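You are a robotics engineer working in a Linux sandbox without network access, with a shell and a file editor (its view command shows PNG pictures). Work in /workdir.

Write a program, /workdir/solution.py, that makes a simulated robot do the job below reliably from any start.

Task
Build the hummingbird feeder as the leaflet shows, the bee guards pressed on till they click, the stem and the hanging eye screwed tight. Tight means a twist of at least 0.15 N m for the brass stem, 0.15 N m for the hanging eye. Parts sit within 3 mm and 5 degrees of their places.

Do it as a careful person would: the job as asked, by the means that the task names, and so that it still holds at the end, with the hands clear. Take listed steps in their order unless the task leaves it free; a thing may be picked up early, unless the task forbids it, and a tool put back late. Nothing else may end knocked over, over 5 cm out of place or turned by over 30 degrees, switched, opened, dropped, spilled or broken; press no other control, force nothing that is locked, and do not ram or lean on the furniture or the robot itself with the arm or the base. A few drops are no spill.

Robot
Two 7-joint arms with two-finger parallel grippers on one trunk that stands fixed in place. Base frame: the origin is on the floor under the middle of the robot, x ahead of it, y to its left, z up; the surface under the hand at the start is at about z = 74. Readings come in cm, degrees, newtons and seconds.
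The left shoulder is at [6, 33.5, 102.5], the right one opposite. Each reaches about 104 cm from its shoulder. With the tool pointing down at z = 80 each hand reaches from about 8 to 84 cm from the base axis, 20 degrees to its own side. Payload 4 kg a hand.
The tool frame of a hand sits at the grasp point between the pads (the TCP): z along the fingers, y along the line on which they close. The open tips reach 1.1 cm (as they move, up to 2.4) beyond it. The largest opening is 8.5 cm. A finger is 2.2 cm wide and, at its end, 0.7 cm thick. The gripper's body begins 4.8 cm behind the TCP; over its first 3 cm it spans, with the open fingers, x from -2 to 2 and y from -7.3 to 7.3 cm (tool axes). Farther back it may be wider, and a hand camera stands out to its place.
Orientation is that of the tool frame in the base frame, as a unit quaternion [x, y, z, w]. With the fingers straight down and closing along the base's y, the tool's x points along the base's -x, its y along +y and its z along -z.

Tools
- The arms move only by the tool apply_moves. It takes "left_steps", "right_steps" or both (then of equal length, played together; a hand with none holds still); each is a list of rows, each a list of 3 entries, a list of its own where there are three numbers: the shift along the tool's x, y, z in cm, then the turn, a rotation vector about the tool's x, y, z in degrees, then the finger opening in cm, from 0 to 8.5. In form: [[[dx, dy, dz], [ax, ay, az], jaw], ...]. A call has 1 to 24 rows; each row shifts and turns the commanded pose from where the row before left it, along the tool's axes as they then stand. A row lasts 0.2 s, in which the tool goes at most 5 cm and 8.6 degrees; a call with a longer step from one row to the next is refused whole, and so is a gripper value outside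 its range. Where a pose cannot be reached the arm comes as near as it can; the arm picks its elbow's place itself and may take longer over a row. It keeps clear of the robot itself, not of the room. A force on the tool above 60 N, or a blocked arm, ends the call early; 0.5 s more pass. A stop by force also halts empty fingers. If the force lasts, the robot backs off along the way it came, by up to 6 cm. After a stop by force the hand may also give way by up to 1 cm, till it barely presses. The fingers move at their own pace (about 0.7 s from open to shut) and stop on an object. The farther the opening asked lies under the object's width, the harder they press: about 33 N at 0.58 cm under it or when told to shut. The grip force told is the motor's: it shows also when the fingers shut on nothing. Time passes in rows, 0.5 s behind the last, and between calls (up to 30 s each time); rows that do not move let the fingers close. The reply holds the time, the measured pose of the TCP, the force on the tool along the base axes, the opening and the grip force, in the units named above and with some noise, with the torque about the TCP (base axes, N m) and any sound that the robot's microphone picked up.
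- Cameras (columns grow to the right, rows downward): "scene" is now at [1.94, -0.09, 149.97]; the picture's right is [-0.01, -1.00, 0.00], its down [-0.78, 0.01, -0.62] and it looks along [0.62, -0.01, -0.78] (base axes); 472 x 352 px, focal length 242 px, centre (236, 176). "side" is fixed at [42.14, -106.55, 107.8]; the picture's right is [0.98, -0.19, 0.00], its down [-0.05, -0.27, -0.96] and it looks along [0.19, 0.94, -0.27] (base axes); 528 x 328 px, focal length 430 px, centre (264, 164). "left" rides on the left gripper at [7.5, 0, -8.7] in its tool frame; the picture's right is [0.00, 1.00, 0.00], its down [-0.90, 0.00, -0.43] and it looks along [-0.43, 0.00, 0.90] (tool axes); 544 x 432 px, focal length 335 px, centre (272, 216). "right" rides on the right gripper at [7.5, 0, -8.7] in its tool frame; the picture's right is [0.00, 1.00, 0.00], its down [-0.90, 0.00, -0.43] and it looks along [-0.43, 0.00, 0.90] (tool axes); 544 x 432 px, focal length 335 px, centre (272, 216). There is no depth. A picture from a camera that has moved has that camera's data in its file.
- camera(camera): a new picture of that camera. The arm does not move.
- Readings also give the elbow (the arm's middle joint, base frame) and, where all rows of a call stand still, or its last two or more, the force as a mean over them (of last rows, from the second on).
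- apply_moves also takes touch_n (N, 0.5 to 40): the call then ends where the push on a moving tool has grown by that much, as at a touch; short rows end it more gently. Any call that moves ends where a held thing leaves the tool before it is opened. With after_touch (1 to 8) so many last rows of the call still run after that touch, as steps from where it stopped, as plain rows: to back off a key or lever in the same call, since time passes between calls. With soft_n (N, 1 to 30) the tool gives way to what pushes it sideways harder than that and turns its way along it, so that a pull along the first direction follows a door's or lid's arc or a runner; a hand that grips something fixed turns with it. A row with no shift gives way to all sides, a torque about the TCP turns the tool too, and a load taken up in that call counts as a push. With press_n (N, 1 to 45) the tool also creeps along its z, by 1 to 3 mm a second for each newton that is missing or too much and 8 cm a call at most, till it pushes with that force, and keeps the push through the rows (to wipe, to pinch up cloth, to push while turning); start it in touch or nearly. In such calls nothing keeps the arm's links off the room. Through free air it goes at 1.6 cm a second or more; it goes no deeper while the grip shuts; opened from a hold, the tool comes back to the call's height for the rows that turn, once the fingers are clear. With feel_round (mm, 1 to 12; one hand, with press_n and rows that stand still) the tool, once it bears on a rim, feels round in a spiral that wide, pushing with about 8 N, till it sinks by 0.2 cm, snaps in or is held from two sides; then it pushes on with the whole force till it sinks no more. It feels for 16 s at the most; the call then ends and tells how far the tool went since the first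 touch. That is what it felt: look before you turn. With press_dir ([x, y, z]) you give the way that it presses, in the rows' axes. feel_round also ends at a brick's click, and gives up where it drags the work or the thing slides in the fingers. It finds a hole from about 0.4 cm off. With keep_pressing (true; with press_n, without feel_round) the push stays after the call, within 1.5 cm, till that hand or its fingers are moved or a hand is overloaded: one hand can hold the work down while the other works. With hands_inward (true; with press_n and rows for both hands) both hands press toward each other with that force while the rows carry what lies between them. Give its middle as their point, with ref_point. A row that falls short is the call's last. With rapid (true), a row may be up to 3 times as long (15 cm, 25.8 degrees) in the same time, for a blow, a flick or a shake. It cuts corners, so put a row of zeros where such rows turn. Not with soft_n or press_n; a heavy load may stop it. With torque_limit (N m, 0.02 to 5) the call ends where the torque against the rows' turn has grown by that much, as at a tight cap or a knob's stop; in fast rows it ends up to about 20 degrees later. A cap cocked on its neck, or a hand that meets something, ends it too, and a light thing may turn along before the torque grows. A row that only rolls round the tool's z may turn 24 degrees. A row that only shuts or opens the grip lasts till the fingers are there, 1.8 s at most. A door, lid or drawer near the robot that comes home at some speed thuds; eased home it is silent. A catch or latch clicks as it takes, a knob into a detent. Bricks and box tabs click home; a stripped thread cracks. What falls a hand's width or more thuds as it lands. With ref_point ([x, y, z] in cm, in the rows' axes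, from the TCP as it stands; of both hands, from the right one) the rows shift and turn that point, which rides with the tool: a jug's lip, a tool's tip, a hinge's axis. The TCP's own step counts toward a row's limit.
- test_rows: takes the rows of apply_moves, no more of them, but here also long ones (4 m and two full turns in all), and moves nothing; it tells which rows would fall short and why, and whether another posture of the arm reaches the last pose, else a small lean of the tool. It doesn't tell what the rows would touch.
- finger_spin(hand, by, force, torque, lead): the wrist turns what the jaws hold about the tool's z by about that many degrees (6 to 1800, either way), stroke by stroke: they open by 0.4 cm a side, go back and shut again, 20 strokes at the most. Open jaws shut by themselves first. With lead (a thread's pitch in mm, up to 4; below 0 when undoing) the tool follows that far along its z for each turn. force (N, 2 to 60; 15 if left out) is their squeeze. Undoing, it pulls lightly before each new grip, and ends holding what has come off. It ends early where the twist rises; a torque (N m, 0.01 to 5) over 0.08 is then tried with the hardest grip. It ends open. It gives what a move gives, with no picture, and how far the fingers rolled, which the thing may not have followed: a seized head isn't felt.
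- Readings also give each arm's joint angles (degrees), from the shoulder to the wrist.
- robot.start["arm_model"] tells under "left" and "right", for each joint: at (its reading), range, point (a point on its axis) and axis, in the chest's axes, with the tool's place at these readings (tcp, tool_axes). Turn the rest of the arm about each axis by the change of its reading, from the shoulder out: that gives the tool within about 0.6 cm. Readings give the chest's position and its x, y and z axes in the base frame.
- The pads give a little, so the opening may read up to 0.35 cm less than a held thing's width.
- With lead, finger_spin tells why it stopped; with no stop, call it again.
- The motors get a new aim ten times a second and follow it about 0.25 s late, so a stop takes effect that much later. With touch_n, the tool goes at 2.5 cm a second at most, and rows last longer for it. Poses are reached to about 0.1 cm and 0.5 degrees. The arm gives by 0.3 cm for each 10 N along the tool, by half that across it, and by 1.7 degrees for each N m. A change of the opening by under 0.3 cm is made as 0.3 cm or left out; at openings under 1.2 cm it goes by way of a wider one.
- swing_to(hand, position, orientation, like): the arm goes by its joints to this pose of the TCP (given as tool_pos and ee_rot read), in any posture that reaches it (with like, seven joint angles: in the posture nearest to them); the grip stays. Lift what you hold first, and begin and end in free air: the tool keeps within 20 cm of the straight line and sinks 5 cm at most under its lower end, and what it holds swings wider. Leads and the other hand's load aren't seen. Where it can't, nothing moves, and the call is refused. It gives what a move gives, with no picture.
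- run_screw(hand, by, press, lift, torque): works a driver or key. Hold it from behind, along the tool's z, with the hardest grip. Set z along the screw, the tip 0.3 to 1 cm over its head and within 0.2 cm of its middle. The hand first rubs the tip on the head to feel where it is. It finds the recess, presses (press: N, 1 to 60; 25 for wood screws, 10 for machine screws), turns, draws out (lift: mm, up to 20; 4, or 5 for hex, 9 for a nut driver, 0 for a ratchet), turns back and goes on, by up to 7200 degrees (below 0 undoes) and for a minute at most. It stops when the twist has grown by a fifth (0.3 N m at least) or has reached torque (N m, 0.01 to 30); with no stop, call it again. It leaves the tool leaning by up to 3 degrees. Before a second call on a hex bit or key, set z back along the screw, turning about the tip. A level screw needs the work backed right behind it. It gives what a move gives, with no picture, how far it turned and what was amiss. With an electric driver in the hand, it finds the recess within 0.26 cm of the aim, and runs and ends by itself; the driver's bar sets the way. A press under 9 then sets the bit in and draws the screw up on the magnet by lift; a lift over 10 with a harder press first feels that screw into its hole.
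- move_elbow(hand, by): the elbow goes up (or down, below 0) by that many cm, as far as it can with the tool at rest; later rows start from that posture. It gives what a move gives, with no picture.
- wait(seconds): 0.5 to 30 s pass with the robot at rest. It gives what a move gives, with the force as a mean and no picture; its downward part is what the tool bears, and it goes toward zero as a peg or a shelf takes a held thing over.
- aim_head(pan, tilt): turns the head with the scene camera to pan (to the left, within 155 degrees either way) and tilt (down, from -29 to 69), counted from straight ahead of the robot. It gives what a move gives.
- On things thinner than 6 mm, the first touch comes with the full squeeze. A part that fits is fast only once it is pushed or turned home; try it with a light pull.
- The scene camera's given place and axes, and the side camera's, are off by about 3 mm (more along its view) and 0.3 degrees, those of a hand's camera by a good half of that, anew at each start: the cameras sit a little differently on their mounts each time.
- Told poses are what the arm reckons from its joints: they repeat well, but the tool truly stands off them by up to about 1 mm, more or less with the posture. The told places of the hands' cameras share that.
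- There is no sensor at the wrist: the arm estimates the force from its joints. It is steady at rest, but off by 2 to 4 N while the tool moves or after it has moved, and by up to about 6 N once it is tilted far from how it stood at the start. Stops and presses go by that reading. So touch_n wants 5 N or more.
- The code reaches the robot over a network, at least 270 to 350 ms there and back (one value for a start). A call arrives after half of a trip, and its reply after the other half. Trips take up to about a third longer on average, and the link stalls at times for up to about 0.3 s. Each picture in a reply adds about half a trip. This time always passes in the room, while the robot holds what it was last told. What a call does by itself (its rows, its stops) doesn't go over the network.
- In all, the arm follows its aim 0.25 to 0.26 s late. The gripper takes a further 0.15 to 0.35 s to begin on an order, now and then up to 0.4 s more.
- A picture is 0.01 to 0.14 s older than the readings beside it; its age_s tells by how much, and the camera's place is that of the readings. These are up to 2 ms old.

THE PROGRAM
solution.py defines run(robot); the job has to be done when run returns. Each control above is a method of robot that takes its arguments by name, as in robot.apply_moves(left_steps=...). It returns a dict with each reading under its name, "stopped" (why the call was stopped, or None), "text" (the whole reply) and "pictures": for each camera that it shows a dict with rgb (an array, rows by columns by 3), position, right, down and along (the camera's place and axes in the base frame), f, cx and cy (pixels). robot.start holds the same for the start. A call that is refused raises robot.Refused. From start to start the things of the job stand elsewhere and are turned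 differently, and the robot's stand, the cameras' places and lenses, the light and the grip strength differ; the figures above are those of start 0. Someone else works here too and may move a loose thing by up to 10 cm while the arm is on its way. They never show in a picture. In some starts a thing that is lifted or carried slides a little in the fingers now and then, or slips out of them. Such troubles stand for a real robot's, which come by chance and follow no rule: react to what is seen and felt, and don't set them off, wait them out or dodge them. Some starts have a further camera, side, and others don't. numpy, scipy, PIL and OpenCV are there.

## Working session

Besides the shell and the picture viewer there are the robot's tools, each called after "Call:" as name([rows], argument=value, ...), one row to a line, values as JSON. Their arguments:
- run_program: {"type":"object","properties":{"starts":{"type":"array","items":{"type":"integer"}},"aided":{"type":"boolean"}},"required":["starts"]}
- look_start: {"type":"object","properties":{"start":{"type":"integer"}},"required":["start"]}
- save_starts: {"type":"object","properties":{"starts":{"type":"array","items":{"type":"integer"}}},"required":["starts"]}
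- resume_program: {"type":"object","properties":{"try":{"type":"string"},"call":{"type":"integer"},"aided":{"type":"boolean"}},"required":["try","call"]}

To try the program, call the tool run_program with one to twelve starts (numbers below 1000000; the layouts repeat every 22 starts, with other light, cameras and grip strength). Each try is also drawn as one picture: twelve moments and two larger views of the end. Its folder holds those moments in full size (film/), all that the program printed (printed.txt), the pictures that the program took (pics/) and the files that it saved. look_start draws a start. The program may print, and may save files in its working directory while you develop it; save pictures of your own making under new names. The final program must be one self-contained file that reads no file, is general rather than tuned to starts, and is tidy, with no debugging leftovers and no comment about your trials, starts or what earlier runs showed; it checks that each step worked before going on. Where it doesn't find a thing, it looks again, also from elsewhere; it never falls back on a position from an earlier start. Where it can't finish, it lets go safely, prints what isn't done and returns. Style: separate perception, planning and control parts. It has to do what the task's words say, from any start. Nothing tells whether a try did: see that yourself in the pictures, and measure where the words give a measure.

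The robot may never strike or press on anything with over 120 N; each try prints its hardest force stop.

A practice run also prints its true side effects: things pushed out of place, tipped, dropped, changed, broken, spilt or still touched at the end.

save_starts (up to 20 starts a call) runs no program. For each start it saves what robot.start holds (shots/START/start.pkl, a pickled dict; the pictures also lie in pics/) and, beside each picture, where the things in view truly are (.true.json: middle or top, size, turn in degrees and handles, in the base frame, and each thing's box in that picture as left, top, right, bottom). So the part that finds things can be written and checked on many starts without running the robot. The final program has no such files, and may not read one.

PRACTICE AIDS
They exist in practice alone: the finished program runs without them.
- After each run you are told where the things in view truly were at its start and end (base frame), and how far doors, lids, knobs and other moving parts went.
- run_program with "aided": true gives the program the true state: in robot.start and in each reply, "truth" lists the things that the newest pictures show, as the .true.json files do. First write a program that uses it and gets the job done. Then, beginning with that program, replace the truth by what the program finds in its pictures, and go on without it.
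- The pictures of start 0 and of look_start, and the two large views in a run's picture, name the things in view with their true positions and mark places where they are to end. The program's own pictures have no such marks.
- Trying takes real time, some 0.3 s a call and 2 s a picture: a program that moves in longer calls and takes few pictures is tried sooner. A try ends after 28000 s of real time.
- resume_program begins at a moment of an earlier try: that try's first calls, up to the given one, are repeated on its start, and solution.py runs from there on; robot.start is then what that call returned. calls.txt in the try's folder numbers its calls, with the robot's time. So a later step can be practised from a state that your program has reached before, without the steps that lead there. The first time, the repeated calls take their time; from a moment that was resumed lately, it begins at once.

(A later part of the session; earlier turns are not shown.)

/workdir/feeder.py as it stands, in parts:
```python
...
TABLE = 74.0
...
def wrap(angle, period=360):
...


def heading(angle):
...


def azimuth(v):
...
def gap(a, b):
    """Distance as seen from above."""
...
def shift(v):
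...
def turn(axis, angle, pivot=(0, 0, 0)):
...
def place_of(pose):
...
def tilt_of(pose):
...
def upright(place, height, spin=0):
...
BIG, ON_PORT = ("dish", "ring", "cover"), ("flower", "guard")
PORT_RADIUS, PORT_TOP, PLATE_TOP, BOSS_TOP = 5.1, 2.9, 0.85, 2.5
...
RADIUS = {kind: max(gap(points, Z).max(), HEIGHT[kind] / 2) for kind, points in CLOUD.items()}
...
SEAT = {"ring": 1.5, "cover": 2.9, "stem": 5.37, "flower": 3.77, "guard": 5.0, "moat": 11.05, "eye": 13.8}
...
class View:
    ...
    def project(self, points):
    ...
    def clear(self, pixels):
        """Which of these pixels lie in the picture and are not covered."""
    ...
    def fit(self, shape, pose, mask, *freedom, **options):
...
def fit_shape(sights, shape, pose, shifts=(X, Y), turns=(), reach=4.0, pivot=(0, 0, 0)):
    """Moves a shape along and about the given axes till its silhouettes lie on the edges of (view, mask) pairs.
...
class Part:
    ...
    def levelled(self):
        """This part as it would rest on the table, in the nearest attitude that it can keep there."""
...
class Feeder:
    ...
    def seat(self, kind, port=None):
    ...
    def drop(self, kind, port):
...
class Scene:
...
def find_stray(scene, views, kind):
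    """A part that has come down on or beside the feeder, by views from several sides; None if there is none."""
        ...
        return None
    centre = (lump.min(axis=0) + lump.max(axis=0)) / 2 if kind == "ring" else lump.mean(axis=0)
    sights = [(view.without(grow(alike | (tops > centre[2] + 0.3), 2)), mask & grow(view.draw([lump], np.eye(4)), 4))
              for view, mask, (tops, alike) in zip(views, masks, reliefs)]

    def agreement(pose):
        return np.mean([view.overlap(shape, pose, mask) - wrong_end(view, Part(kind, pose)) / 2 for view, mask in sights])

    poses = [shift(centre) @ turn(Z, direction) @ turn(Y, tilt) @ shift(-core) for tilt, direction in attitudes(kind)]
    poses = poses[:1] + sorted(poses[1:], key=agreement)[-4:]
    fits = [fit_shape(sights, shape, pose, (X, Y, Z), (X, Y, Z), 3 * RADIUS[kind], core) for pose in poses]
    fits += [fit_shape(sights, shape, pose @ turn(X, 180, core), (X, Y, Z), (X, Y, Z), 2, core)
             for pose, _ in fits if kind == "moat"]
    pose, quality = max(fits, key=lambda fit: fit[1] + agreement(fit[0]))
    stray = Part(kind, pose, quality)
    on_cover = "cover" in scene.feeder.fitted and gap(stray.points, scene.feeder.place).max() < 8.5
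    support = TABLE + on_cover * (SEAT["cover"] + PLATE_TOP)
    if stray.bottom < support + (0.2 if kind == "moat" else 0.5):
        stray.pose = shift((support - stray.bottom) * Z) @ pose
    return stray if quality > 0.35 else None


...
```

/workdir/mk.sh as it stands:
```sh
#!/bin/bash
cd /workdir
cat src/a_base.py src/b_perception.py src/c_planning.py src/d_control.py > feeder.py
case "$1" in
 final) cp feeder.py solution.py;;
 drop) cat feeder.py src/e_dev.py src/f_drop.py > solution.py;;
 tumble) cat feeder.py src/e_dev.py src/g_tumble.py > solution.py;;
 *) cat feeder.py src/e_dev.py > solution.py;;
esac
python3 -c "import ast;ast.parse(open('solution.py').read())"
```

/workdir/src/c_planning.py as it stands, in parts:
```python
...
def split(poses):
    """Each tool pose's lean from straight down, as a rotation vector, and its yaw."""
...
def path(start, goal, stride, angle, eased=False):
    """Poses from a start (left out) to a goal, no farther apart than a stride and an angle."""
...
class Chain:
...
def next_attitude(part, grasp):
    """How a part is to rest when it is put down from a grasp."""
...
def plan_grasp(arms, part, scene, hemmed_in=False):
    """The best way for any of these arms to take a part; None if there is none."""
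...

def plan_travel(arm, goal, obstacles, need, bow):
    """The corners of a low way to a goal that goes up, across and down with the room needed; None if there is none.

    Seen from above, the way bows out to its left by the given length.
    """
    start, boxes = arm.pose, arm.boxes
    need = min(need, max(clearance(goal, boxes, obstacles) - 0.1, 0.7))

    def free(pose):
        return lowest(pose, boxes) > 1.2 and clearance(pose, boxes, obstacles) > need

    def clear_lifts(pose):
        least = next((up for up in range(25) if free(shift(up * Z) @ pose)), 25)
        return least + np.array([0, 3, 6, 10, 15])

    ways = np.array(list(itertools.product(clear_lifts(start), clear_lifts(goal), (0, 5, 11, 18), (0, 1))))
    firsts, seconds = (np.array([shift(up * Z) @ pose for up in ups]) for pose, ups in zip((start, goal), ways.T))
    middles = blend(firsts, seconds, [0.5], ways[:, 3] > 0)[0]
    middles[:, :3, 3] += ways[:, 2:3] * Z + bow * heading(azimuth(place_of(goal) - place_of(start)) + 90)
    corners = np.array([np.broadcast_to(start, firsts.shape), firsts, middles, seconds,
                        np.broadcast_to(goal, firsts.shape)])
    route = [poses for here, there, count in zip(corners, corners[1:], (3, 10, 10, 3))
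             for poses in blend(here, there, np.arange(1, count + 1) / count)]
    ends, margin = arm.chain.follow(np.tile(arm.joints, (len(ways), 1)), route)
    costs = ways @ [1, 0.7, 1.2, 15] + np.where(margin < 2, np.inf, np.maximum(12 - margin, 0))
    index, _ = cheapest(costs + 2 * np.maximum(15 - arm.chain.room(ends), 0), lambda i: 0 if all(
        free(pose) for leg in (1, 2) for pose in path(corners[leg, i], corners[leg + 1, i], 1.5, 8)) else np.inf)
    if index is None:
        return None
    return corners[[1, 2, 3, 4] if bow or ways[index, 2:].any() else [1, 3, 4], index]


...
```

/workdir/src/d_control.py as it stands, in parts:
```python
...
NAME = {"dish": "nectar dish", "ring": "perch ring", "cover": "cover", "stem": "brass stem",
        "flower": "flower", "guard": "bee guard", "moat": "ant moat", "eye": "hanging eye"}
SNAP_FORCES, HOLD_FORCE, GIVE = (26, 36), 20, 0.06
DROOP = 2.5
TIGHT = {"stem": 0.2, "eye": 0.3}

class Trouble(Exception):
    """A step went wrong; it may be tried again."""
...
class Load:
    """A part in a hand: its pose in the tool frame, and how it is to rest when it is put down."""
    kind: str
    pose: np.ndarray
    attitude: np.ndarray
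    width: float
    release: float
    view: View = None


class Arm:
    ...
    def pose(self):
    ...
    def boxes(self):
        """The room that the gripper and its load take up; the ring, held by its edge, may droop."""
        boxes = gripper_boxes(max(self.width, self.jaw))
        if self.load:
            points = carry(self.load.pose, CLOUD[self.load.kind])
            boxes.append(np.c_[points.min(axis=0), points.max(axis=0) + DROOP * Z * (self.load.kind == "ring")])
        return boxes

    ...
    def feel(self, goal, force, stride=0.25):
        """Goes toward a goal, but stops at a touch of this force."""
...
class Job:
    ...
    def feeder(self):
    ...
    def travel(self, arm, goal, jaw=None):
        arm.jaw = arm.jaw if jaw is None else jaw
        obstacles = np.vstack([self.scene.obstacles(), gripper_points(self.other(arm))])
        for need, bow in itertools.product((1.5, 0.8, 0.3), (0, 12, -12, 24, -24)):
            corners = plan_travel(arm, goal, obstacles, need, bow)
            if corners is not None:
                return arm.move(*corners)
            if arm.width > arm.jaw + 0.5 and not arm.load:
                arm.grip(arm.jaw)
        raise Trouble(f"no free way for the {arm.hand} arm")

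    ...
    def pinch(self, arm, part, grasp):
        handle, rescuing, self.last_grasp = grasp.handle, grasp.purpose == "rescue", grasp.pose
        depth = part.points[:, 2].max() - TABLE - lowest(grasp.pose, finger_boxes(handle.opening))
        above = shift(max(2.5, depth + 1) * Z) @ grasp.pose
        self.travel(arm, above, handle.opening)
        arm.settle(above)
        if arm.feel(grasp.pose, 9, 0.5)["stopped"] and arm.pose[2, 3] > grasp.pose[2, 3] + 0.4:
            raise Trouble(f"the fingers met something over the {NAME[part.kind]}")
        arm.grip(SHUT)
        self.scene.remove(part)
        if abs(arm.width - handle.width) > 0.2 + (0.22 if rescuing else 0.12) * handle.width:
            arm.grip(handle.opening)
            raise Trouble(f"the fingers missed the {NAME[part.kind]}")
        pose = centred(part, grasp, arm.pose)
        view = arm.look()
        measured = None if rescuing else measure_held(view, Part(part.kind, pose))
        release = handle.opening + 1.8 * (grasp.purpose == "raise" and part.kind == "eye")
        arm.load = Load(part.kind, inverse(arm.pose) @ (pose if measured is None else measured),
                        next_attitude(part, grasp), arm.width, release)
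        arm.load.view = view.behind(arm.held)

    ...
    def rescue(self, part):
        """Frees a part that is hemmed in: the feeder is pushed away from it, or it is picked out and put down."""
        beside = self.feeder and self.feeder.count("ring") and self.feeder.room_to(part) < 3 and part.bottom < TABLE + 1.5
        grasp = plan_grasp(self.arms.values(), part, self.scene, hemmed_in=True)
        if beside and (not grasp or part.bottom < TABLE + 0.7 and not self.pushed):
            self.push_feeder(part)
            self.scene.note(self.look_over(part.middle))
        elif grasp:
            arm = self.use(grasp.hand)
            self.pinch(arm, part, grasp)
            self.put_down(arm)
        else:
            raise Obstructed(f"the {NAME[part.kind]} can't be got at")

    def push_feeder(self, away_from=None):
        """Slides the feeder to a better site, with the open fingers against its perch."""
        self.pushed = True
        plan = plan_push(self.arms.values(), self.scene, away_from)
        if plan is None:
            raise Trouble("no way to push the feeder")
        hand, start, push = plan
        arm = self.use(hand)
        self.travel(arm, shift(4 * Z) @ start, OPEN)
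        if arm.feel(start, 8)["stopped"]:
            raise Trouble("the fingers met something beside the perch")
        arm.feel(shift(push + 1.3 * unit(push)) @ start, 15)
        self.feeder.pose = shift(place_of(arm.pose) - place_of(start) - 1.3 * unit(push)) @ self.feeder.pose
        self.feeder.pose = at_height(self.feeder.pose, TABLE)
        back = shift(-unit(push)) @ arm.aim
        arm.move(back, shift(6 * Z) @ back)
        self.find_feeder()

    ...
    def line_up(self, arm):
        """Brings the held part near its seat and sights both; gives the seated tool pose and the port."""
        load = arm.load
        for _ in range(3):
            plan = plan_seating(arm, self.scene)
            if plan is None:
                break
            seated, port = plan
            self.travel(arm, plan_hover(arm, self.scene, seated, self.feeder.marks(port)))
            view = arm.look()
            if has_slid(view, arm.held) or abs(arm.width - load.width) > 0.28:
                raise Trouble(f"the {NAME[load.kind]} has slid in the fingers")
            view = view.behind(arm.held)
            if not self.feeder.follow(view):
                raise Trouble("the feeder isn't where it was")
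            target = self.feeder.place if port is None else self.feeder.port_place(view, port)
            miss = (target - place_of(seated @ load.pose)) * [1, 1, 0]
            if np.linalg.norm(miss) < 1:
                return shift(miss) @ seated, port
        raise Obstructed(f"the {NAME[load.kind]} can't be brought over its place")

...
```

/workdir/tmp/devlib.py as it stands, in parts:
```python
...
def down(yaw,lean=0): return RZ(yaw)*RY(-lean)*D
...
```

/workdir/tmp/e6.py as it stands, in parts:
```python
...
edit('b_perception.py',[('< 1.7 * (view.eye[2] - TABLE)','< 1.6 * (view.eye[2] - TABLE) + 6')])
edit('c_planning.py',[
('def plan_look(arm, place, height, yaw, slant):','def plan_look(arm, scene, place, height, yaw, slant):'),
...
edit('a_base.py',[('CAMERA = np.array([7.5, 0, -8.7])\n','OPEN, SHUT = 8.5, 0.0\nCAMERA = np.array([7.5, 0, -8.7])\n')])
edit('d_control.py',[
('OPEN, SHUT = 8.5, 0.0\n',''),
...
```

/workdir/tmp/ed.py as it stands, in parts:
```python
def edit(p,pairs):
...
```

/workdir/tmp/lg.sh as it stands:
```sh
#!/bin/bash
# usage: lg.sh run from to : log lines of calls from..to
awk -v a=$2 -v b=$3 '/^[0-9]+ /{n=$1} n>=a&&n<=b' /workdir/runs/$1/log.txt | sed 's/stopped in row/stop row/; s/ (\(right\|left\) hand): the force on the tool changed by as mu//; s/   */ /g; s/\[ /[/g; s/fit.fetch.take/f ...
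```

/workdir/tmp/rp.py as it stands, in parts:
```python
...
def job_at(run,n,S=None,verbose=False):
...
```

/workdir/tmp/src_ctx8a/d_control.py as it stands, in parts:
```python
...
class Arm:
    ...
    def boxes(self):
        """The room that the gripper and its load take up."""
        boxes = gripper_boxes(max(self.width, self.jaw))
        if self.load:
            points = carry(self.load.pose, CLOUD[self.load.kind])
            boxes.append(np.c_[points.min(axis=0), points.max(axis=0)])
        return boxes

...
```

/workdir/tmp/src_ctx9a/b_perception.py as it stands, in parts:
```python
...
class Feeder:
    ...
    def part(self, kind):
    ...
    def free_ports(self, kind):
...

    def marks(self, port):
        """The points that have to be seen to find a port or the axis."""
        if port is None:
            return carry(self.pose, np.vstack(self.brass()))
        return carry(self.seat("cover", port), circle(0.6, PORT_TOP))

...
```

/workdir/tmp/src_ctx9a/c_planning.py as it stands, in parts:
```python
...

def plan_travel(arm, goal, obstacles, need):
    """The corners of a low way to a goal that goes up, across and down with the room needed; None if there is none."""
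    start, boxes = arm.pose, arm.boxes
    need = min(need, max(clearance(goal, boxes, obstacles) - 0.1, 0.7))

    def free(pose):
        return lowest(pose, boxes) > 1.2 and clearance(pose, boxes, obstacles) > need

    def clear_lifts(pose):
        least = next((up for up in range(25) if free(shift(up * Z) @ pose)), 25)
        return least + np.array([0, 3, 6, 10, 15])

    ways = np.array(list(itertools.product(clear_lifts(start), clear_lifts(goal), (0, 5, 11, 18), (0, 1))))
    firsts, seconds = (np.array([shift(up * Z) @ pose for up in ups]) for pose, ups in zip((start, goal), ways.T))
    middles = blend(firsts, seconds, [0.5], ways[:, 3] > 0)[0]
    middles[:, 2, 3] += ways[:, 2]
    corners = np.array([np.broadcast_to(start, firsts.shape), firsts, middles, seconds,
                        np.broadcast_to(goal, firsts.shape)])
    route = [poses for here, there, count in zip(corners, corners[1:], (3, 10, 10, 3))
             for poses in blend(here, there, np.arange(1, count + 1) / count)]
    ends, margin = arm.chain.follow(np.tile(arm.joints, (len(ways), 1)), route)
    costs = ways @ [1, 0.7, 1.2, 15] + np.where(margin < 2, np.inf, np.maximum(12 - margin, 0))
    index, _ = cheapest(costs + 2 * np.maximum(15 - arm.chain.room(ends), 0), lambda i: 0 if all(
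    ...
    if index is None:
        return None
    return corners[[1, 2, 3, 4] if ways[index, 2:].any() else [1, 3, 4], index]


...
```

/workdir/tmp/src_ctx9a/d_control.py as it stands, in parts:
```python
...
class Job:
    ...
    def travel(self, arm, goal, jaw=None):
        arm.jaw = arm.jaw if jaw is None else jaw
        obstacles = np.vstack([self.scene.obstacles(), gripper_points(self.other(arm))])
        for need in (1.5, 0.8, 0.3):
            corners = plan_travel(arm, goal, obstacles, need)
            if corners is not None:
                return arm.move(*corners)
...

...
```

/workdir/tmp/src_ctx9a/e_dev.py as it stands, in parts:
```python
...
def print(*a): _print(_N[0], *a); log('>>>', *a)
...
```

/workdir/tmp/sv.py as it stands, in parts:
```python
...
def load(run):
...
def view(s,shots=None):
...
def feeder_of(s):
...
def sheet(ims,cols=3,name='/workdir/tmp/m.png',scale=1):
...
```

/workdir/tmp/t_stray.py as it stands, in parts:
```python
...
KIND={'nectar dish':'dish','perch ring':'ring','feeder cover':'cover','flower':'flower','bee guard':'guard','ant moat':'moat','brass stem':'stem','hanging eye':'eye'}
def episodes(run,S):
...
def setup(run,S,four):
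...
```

```bash
cd /workdir && bash tmp/lg.sh 034_start60 406 445 150 | grep "DROP\|stray\|plan_\|shot\|>>>" | head -24; bash tmp/lg.sh 034_start68 352 413 170 | grep "DROP\|stray\|plan_\|pinch\|>>>"; bash tmp/lg.sh 034_start68 352 370 170 | grep shot
```

```text
 DROPPED flower from [49.67 -2.96 92.84] feeder [51.44 -4.67 74. ]
>>> Trouble: TEST drop of the flower.
410 recover.look_over.look shot 100
412 recover.find_feeder.look_over.look shot 101
415 install.retrieve.look_round.look_over.look shot 102
417 install.retrieve.look_round.look_over.look shot 103
419 install.retrieve.look_round.look_over.look shot 104
421 install.retrieve.look_round.look_over.look shot 105
 find_stray (0.8) flower [50.98 -8.13 79.03] t42 q0.89 true [51.1, -8.2, 79.0] yaw 138.0 tilt 39 err [-0.12 0.07] bottom 77.75
 plan_grasp (6.2) flower None
>>> Trouble: the flower can't be got at.
425 recover.look_over.look shot 106
427 recover.find_feeder.look_over.look shot 107
 plan_push (0.7) left [48.38 -16.24 77.2 ] y75 l0 [1.04 3.86 0. ]
435 recover.push_feeder.find_feeder.look_over.look shot 108
437 install.retrieve.look_round.look_over.look shot 109
439 install.retrieve.look_round.look_over.look shot 110
441 install.retrieve.look_round.look_over.look shot 111
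444 install.retrieve.look_round.look_over.look shot 112
 find_stray (0.8) flower [52.11 -4.46 78.99] t38 q0.88 true [52.1, -4.5, 79.0] yaw 140.0 tilt 37 err [0.01 0.04] bottom 77.75
 plan_grasp (7.0) flower None
>>> Trouble: the flower can't be got at.
 DROPPED flower from [57.29 0.3 92. ] feeder [52.3 -0.49 74. ]
>>> Trouble: TEST drop of the flower.
 find_stray (0.9) flower [55.15 -1.14 78.81] t163 q0.77 true [55.3, -1.1, 78.4] yaw -43.0 err [-0.15 -0.04] bottom 77.75
 plan_grasp (3.3) flower right rescue 9.4 [55.27 -0.78 81.15] y-1 l9
368 install.retrieve.rescue.pinch.travel.move._play 952s r 9 [55.32 -0.86 83.61] y-1 l8.7 w 4.75 F [0 -2 2] M 0.09 q [23 56 -31 63 33 74 124] 
369 install.retrieve.rescue.pinch.feel._play 953s r 5 [55.29 -0.85 81.11] y-1 l8.7 w 4.75 F [0 0 1] M 0.11 q [23 58 -31 64 34 72 123] 
370 install.retrieve.rescue.pinch.grip._play 956s r 2 [55.3 -0.73 81.36] y-1 l8.5 w 0.0 F [0 2 5] M -0.01 q [23 58 -31 64 34 72 123] 
371 install.retrieve.rescue.pinch.grip._play 958s r 2 [55.33 -0.9 81.11] y-1 l8.7 w 4.84 F [1 0 3] M -0.09 q [23 58 -31 64 34 72 124] 
>>> Trouble: the fingers missed the flower.
 find_stray (0.9) flower [55.27 -2.48 78.75] t20 q0.79 true [55.5, -2.4, 78.4] yaw -38.0 err [-0.23 -0.08] bottom 77.75
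 plan_grasp (6.9) flower left rescue 12.8 [56.16 -2.17 81.38] y121 l19
389 install.retrieve.rescue.pinch.travel.move._play 1014s l 20 [56.13 -2.21 83.82] y121 l19.0 w 4.8 F [0 1 1] M 0.04 q [14 64 -38 51 16 79 20] 
390 install.retrieve.rescue.pinch.feel._play 1016s l 6 [56.06 -2.23 81.26] y121 l19.0 w 4.8 F [0 0 2] M -0.04 q [14 66 -37 52 16 76 20] 
391 install.retrieve.rescue.pinch.grip._play 1018s l 2 [56.13 -2.23 81.38] y121 l19.0 w 0.0 F [-1 0 0] M -0.04 q [14 66 -37 52 16 76 20] 
392 install.retrieve.rescue.pinch.grip._play 1020s l 2 [56.13 -2.22 81.34] y121 l19.0 w 4.88 F [-1 0 0] M -0.09 q [14 66 -37 52 16 76 20] 
>>> Trouble: the fingers missed the flower.
 find_stray (0.8) flower [54.23 -2.52 78.67] t16 q0.79 true [54.3, -2.5, 78.4] yaw -60.0 err [-0.07 -0.02] bottom 77.75
 plan_grasp (11.7) flower left rescue 15.5 [54.23 -2.1 81.49] y166 l8
408 install.retrieve.rescue.pinch.travel.move._play 1075s l 24 [54.14 -2.11 85.05] y164 l8.0 w 4.84 F [0 0 0] M -0.16 q [17 50 -30 73 19 58 -30] 
409 install.retrieve.rescue.pinch.travel.move._play 1076s l 2 [54.2 -2.11 83.95] y166 l8.1 w 4.84 F [0 1 1] M -0.01 q [18 51 -29 73 18 57 -32] 
410 install.retrieve.rescue.pinch.feel._play 1078s l 5 [54.25 -2.15 81.46] y166 l8.1 w 4.84 F [0 0 3] M -0.08 q [18 53 -28 75 19 54 -32] 
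411 install.retrieve.rescue.pinch.grip._play 1080s l 2 [54.26 -2.4 82.05] y166 l8.8 w 0.0 F [-2 -1 7] M -0.07 q [18 52 -29 75 19 53 -32] 
412 install.retrieve.rescue.pinch.grip._play 1083s l 2 [54.24 -2.35 82.07] y166 l8.8 w 4.8 F [-2 1 1] M -0.08 q [18 52 -29 75 19 53 -32] 
>>> Trouble: the fingers missed the flower.
356 recover.look_over.look shot 90
358 recover.find_feeder.look_over.look shot 91
361 install.retrieve.look_round.look_over.look shot 92
363 install.retrieve.look_round.look_over.look shot 93
365 install.retrieve.look_round.look_over.look shot 94
367 install.retrieve.look_round.look_over.look shot 95
```

```bash
cd /workdir && cat > tmp/t1.py <<'EOF'
import sys; sys.path[:0]=['/workdir/tmp']
from rp import *
ims=[]
for run,idx in (('034_start60',(102,103,104,105)),('034_start68',(92,93,94,95))):
    S=load(run)
    for i in idx:
        v=view(S[i],S); c=v.project(place_of(S[i]['feeder'][0])+4.5*Z).astype(int)
        im=np.pad(v.raw,((100,100),(100,100),(0,0)))[c[1]:c[1]+200,c[0]:c[0]+200]
        ims.append(cv2.resize(im,None,fx=1.7,fy=1.7,interpolation=cv2.INTER_CUBIC))
sheet(ims,4)
EOF
python3 tmp/t1.py
```

```text
(no output)
```

View /workdir/tmp/m.png

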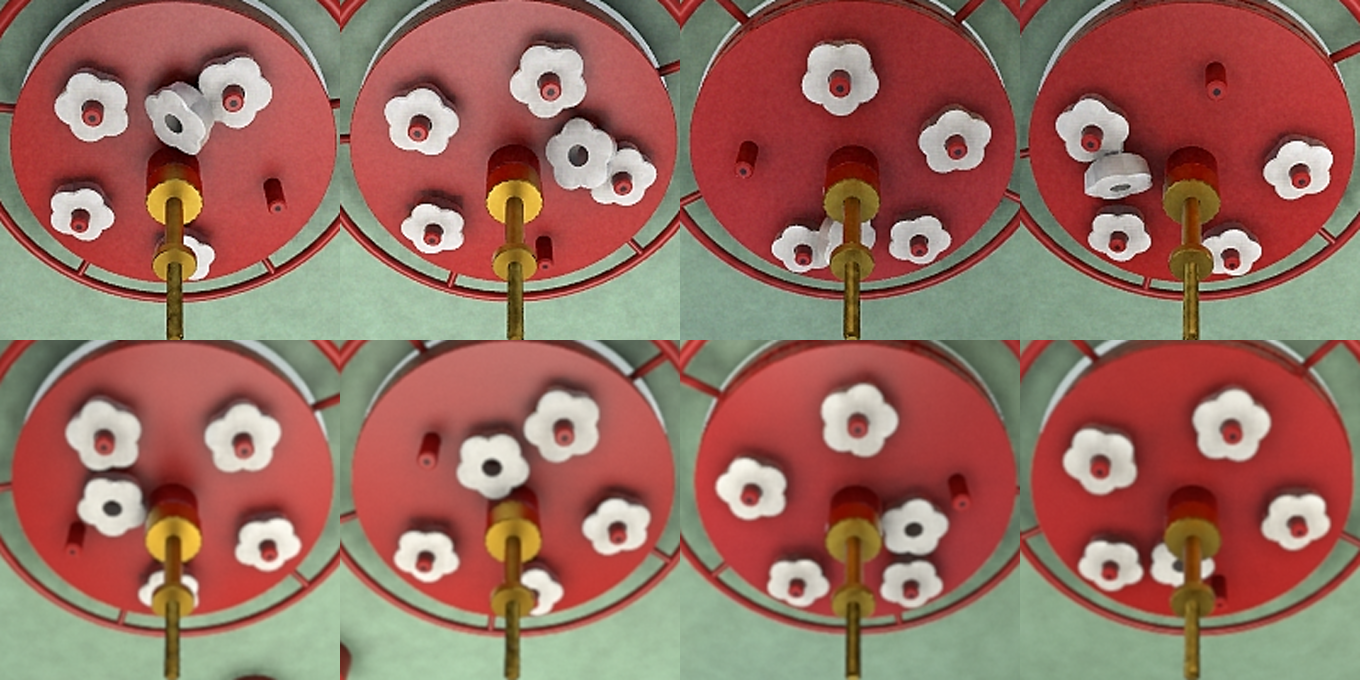

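```bash
cd /workdir && cat tmp/t_stray.py; cat > tmp/t1.py <<'EOF'
import sys; sys.path[:0]=['/workdir/tmp']
from rp import *
import time
for run,n,idx in (('034_start60',421,(102,103,104,105)),('034_start68',367,(92,93,94,95))):
    S=load(run); job=job_at(run,n,S); sc=job.scene; sc.loose=[p for p in sc.loose if p.kind not in sc.feeder.fitted]
    vs=[view(S[i],S) for i in idx]
    st=find_stray(sc,vs,'flower'); print(run,st.middle,tilt_of(st.pose),st.quality,sc.feeder.ports,[gap(st.middle,place_of(sc.feeder.seat('flower',p))).round(1) for p in range(5)])
    if run.endswith('68'): st=Part('flower',upright([55.3,-1.1],77.77))
    def show(tag):
        t=time.time(); g=plan_grasp(job.arms.values(),st,sc,True)
        print(tag,None if g is None else (g.hand,round(g.cost,1),g.handle,place_of(g.pose),[x.round(2) for x in split(g.pose[None])]),round(time.time()-t,1))
    show('all')
    for p in sorted(range(5),key=lambda p:gap(st.middle,place_of(sc.feeder.seat('flower',p))))[:2]:
        if sc.feeder.ports[p]: sc.feeder.drop('flower',p); show(f'without {p}')
EOF
python3 tmp/t1.py
```

```text
import sys,time; sys.path[:0]=['/workdir/tmp']
from rp import *
KIND={'nectar dish':'dish','perch ring':'ring','feeder cover':'cover','flower':'flower','bee guard':'guard','ant moat':'moat','brass stem':'stem','hanging eye':'eye'}
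def episodes(run,S):
    L=open(f'/workdir/runs/{run}/log.txt').read().split('\n')
    idx=[i for i,s in enumerate(S) if 'look_round' in s['tag']]
    for k in range(0,len(idx)-3,4):
        four=idx[k:k+4]; f=feeder_of(S[four[0]])
        kind=next(k for k in('ring','cover','stem','flower','guard','moat','eye') if f.count(k)<COUNT[k])
        yield four,kind
def setup(run,S,four):
    job=job_at(run,S[four[0]]['n']-1,S); views=[view(S[i],S) for i in four]; places=[]
    job.scene.feeder=feeder_of(S[four[0]])
    for v in views: job.feeder.follow(v); places.append(job.feeder.place.copy())
    m=np.median(places,axis=0); job.feeder.pose=shift(m-job.feeder.place)@job.feeder.pose
    for v,p in zip(views,places): v.eye+=(m-p)*(gap(m,p)<0.6)
    job.scene.loose=[p for p in job.scene.loose if job.feeder.room_to(p)>0]
    return job,views
if __name__=='__main__':
  for run in sys.argv[1:]:
    S=load(run); last=None
    for four,kind in episodes(run,S):
        f=feeder_of(S[four[0]])
        T={tuple(t['centre']):t for i in four for t in S[i]['truth'] if KIND.get(t['name'])==kind}
        T=[t for t in T.values() if gap(t['centre'],f.place)<19 and not(t['tilt']%180<3 and abs(gap(t['centre'],f.place)-5.1)<0.4 and kind in ON_PORT and t['centre'][2]>78)]
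        key=(kind,[np.round(t['centre']).tolist() for t in T[:1]])
        if key==last: continue
        last=key
        job,views=setup(run,S,four); t0=time.time(); p=find_stray(job.scene,views,kind); t1=time.time()
        tr=[(t['centre'],t['tilt'],round(gap(t['centre'],f.place),1)) for t in T[:2]]
        if p is None: print(run[4:],four[0],kind,'None',tr); continue
        g=plan_grasp(job.arms.values(),p,job.scene,hemmed_in=True)
        print(run[4:],four[0],kind,p.middle,f't{tilt_of(p.pose):.0f} q{p.quality:.2f} b{p.bottom-74:.1f}',str(tr).replace('np.float64',''),g and f'cost {g.cost:.1f} w{g.handle.width} l{tilt_of(g.pose@turn(X,180)):.0f}',f'{t1-t0:.0f}s {time.time()-t1:.0f}s',flush=True)
034_start60 [50.97 -8.14 79.02] 40.277974706042954 0.8522847571305248 [0, 1, 1, 1, 1] [np.float64(6.5), np.float64(2.5), np.float64(3.7), np.float64(7.4), np.float64(8.5)]
all None 6.6
without 1 None 6.1
without 2 ('right', np.float64(16.0), Handle(along=0.7, opening=4.8, width=3.0, floor=0.25), array([51.9 , -8.85, 81.32]), [array([[ 0.41,  0.27, -0.  ]]), array([-129.77])]) 4.6
034_start68 [55.27 -1.18 78.99] 153.58965377577456 0.7707117685237125 [1, 1, 0, 1, 1] [np.float64(6.9), np.float64(3.6), np.float64(2.9), np.float64(6.4), np.float64(8.1)]
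all None 22.9
without 1 ('right', np.float64(6.5), Handle(along=0.7, opening=4.8, width=3.0, floor=0.25), array([55.92, -0.93, 80.45]), [array([[-0.04,  0.13,  0.  ]]), array([15.])]) 4.2
```

```bash
cd /workdir && python3 - <<'EOF'
import sys; sys.path[:0]=['tmp']
from ed import edit
edit('b_perception.py',[
('''    pose, quality = max(fits, key=lambda fit: fit[1] + agreement(fit[0]))
    stray = Part(kind, pose, quality)
    on_cover = "cover" in scene.feeder.fitted and gap(stray.points, scene.feeder.place).max() < 8.5
    support = TABLE + on_cover * (SEAT["cover"] + PLATE_TOP)
    if stray.bottom < support + (0.2 if kind == "moat" else 0.5):
        stray.pose = shift((support - stray.bottom) * Z) @ pose
    return stray if quality > 0.35 else None
''','''    stray = Part(kind, *max(fits, key=rating))
    if kind in BIG:
        stray.pose = max((stray.pose @ turn(Z, spin) for spin in range(0, 72, 4)), key=agreement)
    on_cover = "cover" in scene.feeder.fitted and gap(stray.points, scene.feeder.place).max() < 8.5
    support = TABLE + on_cover * (SEAT["cover"] + PLATE_TOP)
    if stray.bottom < support + (0.2 if kind == "moat" else 0.5):
        stray.pose = shift((support - stray.bottom) * Z) @ stray.pose
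        level = fit_shape(sights, shape, shift((support - TABLE) * Z) @ stray.levelled().pose, (X, Y), (Z,), 2, core)
        DEBUG.append((tilt_of(stray.pose), rating(max(fits, key=rating)), tilt_of(level[0]), rating(level)))
    return stray if stray.quality > 0.35 else None
DEBUG=[]
'''),
('''    poses = [shift(centre) @ turn(Z, direction)''','''    def rating(fit):
        return fit[1] + agreement(fit[0])

    poses = [shift(centre) @ turn(Z, direction)'''),
])
EOF
./mk.sh; cat > tmp/t_st2.py <<'EOF'
import sys,time; sys.path[:0]=['/workdir/tmp']
from t_stray import *
import feeder as F
for run in sys.argv[1:]:
    try: S=load(run)
    except Exception: continue
    last=None
    for four,kind in episodes(run,S):
        if kind not in ('flower','guard','ring','cover'): continue
        f=feeder_of(S[four[0]])
        T={tuple(t['centre']):t for i in four for t in S[i]['truth'] if KIND.get(t['name'])==kind}
        T=[t for t in T.values() if gap(t['centre'],f.place)<19 and not(t['tilt']%180<3 and abs(gap(t['centre'],f.place)-5.1)<0.4 and kind in ON_PORT and t['centre'][2]>78)]
        key=(kind,[np.round(t['centre']).tolist() for t in T[:1]])
        if key==last or not T: continue
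        last=key
        job,views=setup(run,S,four); F.DEBUG.clear(); p=find_stray(job.scene,views,kind)
        if p is None: continue
        t=min(T,key=lambda t:gap(t['centre'],p.middle))
        print(run[:3],run[9:],four[0],kind,'true tilt',t['tilt'],'z',t['centre'][2],'r',round(gap(t['centre'],f.place),1),'err',(p.middle-t['centre']).round(1),np.round(F.DEBUG,2).tolist(), f"spin {wrap(azimuth(p.pose[:3,0])-t['yaw'],72):.0f}" if kind in BIG else '',flush=True)
EOF
python3 tmp/t_st2.py $(cd runs; ls -d 034_* 031_* 029_* 028_* 2>/dev/null)
```

```text
028 35 24 ring true tilt 15 z 76.8 r 10.3 err [-0.  0. -0.] [[14.61, 1.63, 0.0, 0.53]] spin -0
029 41 90 guard true tilt 0 z 74.8 r 11.5 err [ 0.  -0.2  0. ] [[1.98, 1.66, 0.0, 1.29]] 
029 42 17 ring true tilt 17 z 77.2 r 5.3 err [ 0.  -0.  -0.1] [[17.27, 1.53, 0.0, 0.49]] spin 1
029 43 19 ring true tilt 2 z 75.1 r 17.6 err [ 0.  -0.  -0.1] [[1.83, 1.51, 0.0, 1.08]] spin -1
029 43 120 guard true tilt 0 z 78.6 r 7.4 err [ 0.1  0.1 -0. ] [[174.16, 1.77, 180.0, 1.71]] 
029 43 133 guard true tilt 180 z 74.8 r 11.0 err [-0.1  0.2  0.7] [] 
029 44 45 flower true tilt 83 z 75.5 r 9.4 err [ 0.1  0.  -0. ] [[86.31, 1.72, 90.0, 1.4]] 
029 44 59 flower true tilt 44 z 77.4 r 9.2 err [ 0.1 -0.2  0.4] [] 
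029 44 88 flower true tilt 154 z 79.0 r 6.5 err [ 0.1 -0.   0. ] [[153.37, 1.85, 180.0, 1.1]] 
029 45 19 ring true tilt 13 z 76.6 r 13.2 err [-0.1  0.1 -0. ] [[13.26, 1.69, 0.0, 0.41]] spin 0
029 46 66 flower true tilt 0 z 74.6 r 12.0 err [0.  0.1 0.6] [[158.53, 1.67, 180.0, 1.13]] 
029 46 94 flower true tilt 180 z 78.4 r 6.7 err [-0.1  0.1  0.1] [[174.29, 1.74, 180.0, 1.4]] 
029 47 27 cover true tilt 13 z 77.2 r 14.5 err [ 0.   0.1 -0.1] [[12.56, 1.82, 0.0, 0.99]] spin -18
029 47 72 cover true tilt 12 z 77.1 r 15.9 err [-0.  -0.  -0.1] [[11.34, 1.82, 0.0, 1.09]] spin -19
029 47 102 flower true tilt 45 z 77.9 r 8.5 err [0.  0.  0.3] [] 
029 47 137 flower true tilt 90 z 75.4 r 8.8 err [-0.   0.1  0.2] [[89.14, 1.7, 90.0, 1.53]] 
029 47 171 guard true tilt 90 z 74.8 r 12.0 err [0.2 0.1 0.1] [[83.09, 1.81, 90.0, 1.77]] 
029 50 86 guard true tilt 0 z 78.6 r 6.5 err [ 0.1 -0.2 -0. ] [[2.33, 1.78, 0.0, 1.25]] 
034 58 23 cover true tilt 13 z 77.2 r 14.3 err [-0.1  0.  -0.1] [[12.23, 1.78, 0.0, 1.01]] spin -15
034 58 107 flower true tilt 0 z 74.6 r 10.7 err [0.  0.1 0.4] [[19.84, 1.69, 0.0, 1.49]] 
034 58 116 flower true tilt 31 z 79.0 r 5.9 err [-0.1 -0.  -0.1] [[33.93, 1.71, 0.0, 1.15]] 
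034 58 139 guard true tilt 0 z 74.8 r 11.3 err [-8.9 12.1  3.8] [[3.94, 1.74, 0.0, 1.26]] 
034 59 26 ring true tilt 17 z 77.1 r 6.2 err [ 0.  -0.  -0.1] [[16.51, 1.55, 0.0, 0.52]] spin -0
Still running in the background as job /tmp/bash_jobs.1000/dc0be7ef6e22 (pid 10369).
```

```bash
cd /workdir && kill -- -$(cat /tmp/bash_jobs.1000/dc0be7ef6e22/pid); sed -i 's/stray.levelled().pose, (X, Y), (Z,), 2, core)/stray.levelled().pose, (X, Y, Z), (Z,), 2, core)/' src/b_perception.py && ./mk.sh && cat > tmp/mkstray.py <<'EOF'
import sys,time; sys.path[:0]=['/workdir/tmp']
from t_stray import *
import os; os.makedirs('tmp/stray',exist_ok=True)
for run in sys.argv[1:]:
    try: S=load(run)
    except Exception: continue
    last=None
    for four,kind in episodes(run,S):
        if kind not in ('flower',): continue
        f=feeder_of(S[four[0]])
        T={tuple(t['centre']):t for i in four for t in S[i]['truth'] if KIND.get(t['name'])==kind}
        T=[t for t in T.values() if gap(t['centre'],f.place)<19 and not(t['tilt']%180<3 and abs(gap(t['centre'],f.place)-5.1)<0.4 and kind in ON_PORT and t['centre'][2]>78)]
        key=(kind,[np.round(t['centre']).tolist() for t in T[:1]])
        if key==last or not T: continue
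        last=key
        job,views=setup(run,S,four)
        for v in views: v.raw=None
        pickle.dump((job.scene,views,kind,T,{h:(a.joints,a.pose) for h,a in job.arms.items()}),open(f'tmp/stray/{run}_{four[0]}.pkl','wb'))
EOF
(python3 tmp/mkstray.py 029_start44 029_start46 029_start47 034_start58 034_start61 > /dev/null 2>&1 &); timeout 570 python3 tmp/mkstray.py 034_start68 034_start60 034_start66 034_start63 034_start64; ls tmp/stray
```

```text
029_start44_45.pkl
029_start44_59.pkl
029_start44_88.pkl
029_start46_66.pkl
029_start46_94.pkl
029_start47_102.pkl
029_start47_114.pkl
029_start47_137.pkl
034_start58_107.pkl
034_start58_116.pkl
034_start60_102.pkl
034_start60_109.pkl
034_start60_116.pkl
034_start60_123.pkl
034_start60_130.pkl
034_start60_137.pkl
034_start60_150.pkl
034_start60_157.pkl
034_start60_73.pkl
034_start60_79.pkl
034_start63_72.pkl
034_start66_81.pkl
034_start68_104.pkl
034_start68_110.pkl
034_start68_117.pkl
034_start68_124.pkl
034_start68_78.pkl
034_start68_84.pkl
034_start68_92.pkl
034_start68_98.pkl
```

```bash
cd /workdir && cat > tmp/t_st3.py <<'EOF'
import sys,time; sys.path[:0]=['/workdir/tmp']
from rp import *
import feeder as F
for fn in sorted(glob.glob('tmp/stray/*.pkl')):
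    sc,views,kind,T,_=pickle.load(open(fn,'rb'))
    if hasattr(F,'DEBUG'): F.DEBUG.clear()
    p=find_stray(sc,views,kind)
    if p is None: print(fn[10:-4],None,[(t['centre'],t['tilt']) for t in T]); continue
    t=min(T,key=lambda t:gap(t['centre'],p.middle))
    print(fn[10:-4],'true tilt',t['tilt'],'z',t['centre'][2],'r',round(gap(t['centre'],sc.feeder.place),1),f't{tilt_of(p.pose):.0f}','err',(p.middle-t['centre']).round(1),np.round(getattr(F,'DEBUG',[]),2).tolist(),flush=True)
EOF
python3 tmp/t_st3.py
```

```text
029_start44_45 true tilt 83 z 75.5 r 9.3 t86 err [ 0.1  0.  -0. ] [[86.31, 1.72, 90.0, 1.7]]
029_start44_59 true tilt 44 z 77.4 r 9.2 t39 err [ 0.1 -0.2  0.4] []
029_start44_88 true tilt 154 z 79.0 r 6.4 t153 err [ 0.1 -0.   0. ] [[153.37, 1.85, 180.0, 1.68]]
029_start46_66 true tilt 0 z 74.6 r 12.0 t159 err [0.  0.1 0.6] [[158.53, 1.67, 180.0, 1.54]]
029_start46_94 true tilt 180 z 78.4 r 6.7 t174 err [-0.1  0.1  0.1] [[174.29, 1.74, 180.0, 1.72]]
029_start47_102 true tilt 45 z 77.9 r 8.5 t44 err [0.  0.  0.3] []
029_start47_114 None [([58.6, -14.5, 74.6], 0)]
029_start47_137 true tilt 90 z 75.4 r 8.9 t89 err [-0.   0.1  0.2] [[89.14, 1.7, 90.0, 1.69]]
034_start58_107 true tilt 0 z 74.6 r 10.7 t20 err [0.  0.1 0.4] [[19.84, 1.69, 0.0, 1.57]]
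034_start58_116 true tilt 31 z 79.0 r 5.9 t34 err [-0.1 -0.  -0.1] [[33.93, 1.71, 0.0, 1.44]]
034_start60_102 true tilt 39 z 79.0 r 3.5 t42 err [-0.1  0.1  0. ] [[41.58, 1.82, 0.0, 1.59]]
034_start60_109 true tilt 37 z 79.0 r 3.5 t39 err [0. 0. 0.] [[38.88, 1.78, 0.0, 1.46]]
034_start60_116 true tilt 34 z 79.0 r 3.5 t37 err [ 0.   0.1 -0. ] [[36.8, 1.81, 0.0, 1.6]]
034_start60_123 true tilt 31 z 79.0 r 3.4 t33 err [-0.   0.  -0.1] [[33.47, 1.83, 0.0, 1.62]]
034_start60_130 true tilt 29 z 78.9 r 3.5 t33 err [0.  0.1 0. ] [[32.74, 1.8, 0.0, 1.6]]
034_start60_137 true tilt 0 z 78.4 r 3.4 t160 err [ 0.  -0.1  0.5] [[159.89, 1.71, 180.0, 1.6]]
034_start60_150 true tilt 0 z 78.4 r 2.8 t18 err [-0.1  0.   0.3] [[18.12, 1.5, 0.0, 1.39]]
034_start60_157 true tilt 0 z 78.4 r 2.7 t16 err [-0.   0.   0.3] [[15.69, 1.75, 0.0, 1.64]]
034_start60_73 true tilt 53 z 77.9 r 8.5 t54 err [0.  0.  0.2] []
034_start60_79 true tilt 50 z 77.8 r 8.6 t50 err [-0.   0.   0.2] []
034_start63_72 true tilt 43 z 77.4 r 9.3 t37 err [-0.  -0.1  0.2] []
034_start66_81 true tilt 0 z 74.6 r 9.5 t166 err [0.  0.2 0.9] []
034_start68_104 true tilt 0 z 78.4 r 2.9 t162 err [-0.1  0.   0.4] [[161.75, 1.69, 180.0, 1.54]]
034_start68_110 true tilt 0 z 78.4 r 2.9 t163 err [-0.1  0.1  0.4] [[162.96, 1.67, 180.0, 1.53]]
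034_start68_117 true tilt 0 z 78.4 r 2.9 t159 err [0.2 0.  0.5] [[159.37, 1.64, 180.0, 1.5]]
034_start68_124 true tilt 0 z 78.4 r 2.9 t163 err [-0.2  0.1  0.4] [[163.15, 1.54, 180.0, 1.39]]
034_start68_78 true tilt 0 z 74.6 r 12.1 t159 err [0.2 0.2 0.5] [[159.48, 1.64, 180.0, 1.59]]
034_start68_84 None [([43.7, -10.1, 74.6], 0)]
034_start68_92 true tilt 0 z 78.4 r 3.1 t163 err [-0.2 -0.   0.4] [[162.71, 1.68, 180.0, 1.59]]
034_start68_98 true tilt 0 z 78.4 r 3.5 t20 err [-0.2 -0.1  0.3] [[20.15, 1.71, 0.0, 1.55]]
```

```bash
cd /workdir && python3 - <<'EOF'
import sys; sys.path[:0]=['tmp']
from ed import edit
edit('b_perception.py',[
('''    def rating(fit):
        return fit[1] + agreement(fit[0])

''',''),
('''    stray = Part(kind, *max(fits, key=rating))
''','''    stray = Part(kind, *max(fits, key=lambda fit: fit[1] + agreement(fit[0])))
'''),
('''    if stray.bottom < support + (0.2 if kind == "moat" else 0.5):
        stray.pose = shift((support - stray.bottom) * Z) @ stray.pose
        level = fit_shape(sights, shape, shift((support - TABLE) * Z) @ stray.levelled().pose, (X, Y, Z), (Z,), 2, core)
        DEBUG.append((tilt_of(stray.pose), rating(max(fits, key=rating)), tilt_of(level[0]), rating(level)))
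    return stray if stray.quality > 0.35 else None
DEBUG=[]
''','''    if stray.bottom < support + {"moat": 0.2, "flower": 0.8}.get(kind, 0.5):
        if kind == "flower" and not stray.lying:  # its shaded foot makes a level flower seem to lean
            stray.pose = stray.levelled().pose
        stray.pose = shift((support - stray.bottom) * Z) @ stray.pose
    return stray if stray.quality > 0.35 else None
'''),
('''    def marks(self, port):''','''    def flower_beside(self, part):
        """The port of the nearest flower without a guard that hems a part in; None if there is none."""
        gaps = {port: gap(part.middle, place_of(self.seat("flower", port))) for port in self.free_ports("guard")}
        return min((port for port in gaps if gaps[port] < 4.5), key=gaps.get, default=None)

    def marks(self, port):'''),
])
edit('c_planning.py',[
('''def plan_travel(arm, goal, obstacles, need, bow):
    """The corners of a low way to a goal that goes up, across and down with the room needed; None if there is none.

    Seen from above, the way bows out to its left by the given length.
    """
''','''def plan_travel(arm, goal, obstacles, need):
    """The corners of a low way to a goal that goes up, across and down with the room needed; None if there is none.

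    On its way across, the tool may hop over things or go round them, and it may yaw either way round.
    """
'''),
('''    ways = np.array(list(itertools.product(clear_lifts(start), clear_lifts(goal), (0, 5, 11, 18), (0, 1))))
''','''    ways = np.array(list(itertools.product(clear_lifts(start), clear_lifts(goal), (0, 5, 11, 18),
                                           (0, 10, -10, 22, -22), (0, 1))))
'''),
('''[0.5], ways[:, 3] > 0)[0]''','''[0.5], ways[:, 4] > 0)[0]'''),
('''ways[:, 2:3] * Z + bow * heading(''','''ways[:, 2:3] * Z + ways[:, 3:4] * heading('''),
('''    costs = ways @ [1, 0.7, 1.2, 15] +''','''    costs = abs(ways) @ [1, 0.7, 1.2, 0.3 if arm.load else 0.8, 15] +'''),
('''if bow or ways[index, 2:].any() else''','''if ways[index, 2:].any() else'''),
])
edit('d_control.py',[
('''        for need, bow in itertools.product((1.5, 0.8, 0.3), (0, 12, -12, 24, -24)):
            corners = plan_travel(arm, goal, obstacles, need, bow)
''','''        for need in (1.5, 0.8, 0.3):
            corners = plan_travel(arm, goal, obstacles, need)
'''),
('''    """A part in a hand: its pose in the tool frame, and how it is to rest when it is put down."""
    kind: str
    pose: np.ndarray
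    attitude: np.ndarray
    width: float
    release: float
''','''    """A part in a hand: its pose in the tool frame, how it is to rest when it is put down, and how far it may sag."""
    kind: str
    pose: np.ndarray
    attitude: np.ndarray
    width: float
    release: float
    sag: float
'''),
('''        """The room that the gripper and its load take up; the ring, held by its edge, may droop."""
''','''        """The room that the gripper and its load take up."""
'''),
('''points.max(axis=0) + DROOP * Z * (self.load.kind == "ring")])''','''points.max(axis=0) + self.load.sag * Z])'''),
('''DROOP = 2.5
''','''RING_SAG = 2.5
'''),
('''next_attitude(part, grasp), arm.width, release)''','''next_attitude(part, grasp), arm.width, release, RING_SAG * (part.kind == "ring"))'''),
('''abs(arm.width - load.width) > 0.28:
''','''abs(arm.width - load.width) > 0.28:
                load.sag = RADIUS[load.kind] * (1 if load.kind == "ring" else 0.4)
'''),
('''        if arm.feel(grasp.pose, 9, 0.5)["stopped"] and arm.pose[2, 3] > grasp.pose[2, 3] + 0.4:
            raise Trouble(f"the fingers met something over the {NAME[part.kind]}")
''','''        if arm.feel(grasp.pose, 9, 0.5)["stopped"] and (raised := arm.pose[2, 3] - grasp.pose[2, 3]) > 0.4:
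            if part.kind != "cover" or raised > 1.6:
                raise Trouble(f"the fingers met something over the {NAME[part.kind]}")
            # The cover rests on something, so it has to be laid flat before it is fitted.
            part, grasp.purpose, rescuing = Part(part.kind, shift(raised * Z) @ part.pose), "rescue", True
'''),
('''        grasp = plan_grasp(self.arms.values(), part, self.scene, hemmed_in=True)
        if beside and''','''        grasp = plan_grasp(self.arms.values(), part, self.scene, hemmed_in=True)
        port = self.feeder.flower_beside(part) if self.feeder and part.kind == "flower" else None
        if port is not None and (not grasp or grasp.cost > 8):
            self.take_off(port)
            raise Trouble("a flower had to come off again")
        if beside and'''),
('''    def push_feeder(self, away_from=None):''','''    def take_off(self, port):
        """Lifts a flower off its port and puts it down."""
        flower = Part("flower", self.feeder.seat("flower", port))
        self.feeder.drop("flower", port)
        grasp = plan_grasp(self.arms.values(), flower, self.scene, hemmed_in=True)
        ...

    def push_feeder(self, away_from=None):'''),
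])
EOF
```

```text
(no output)
```

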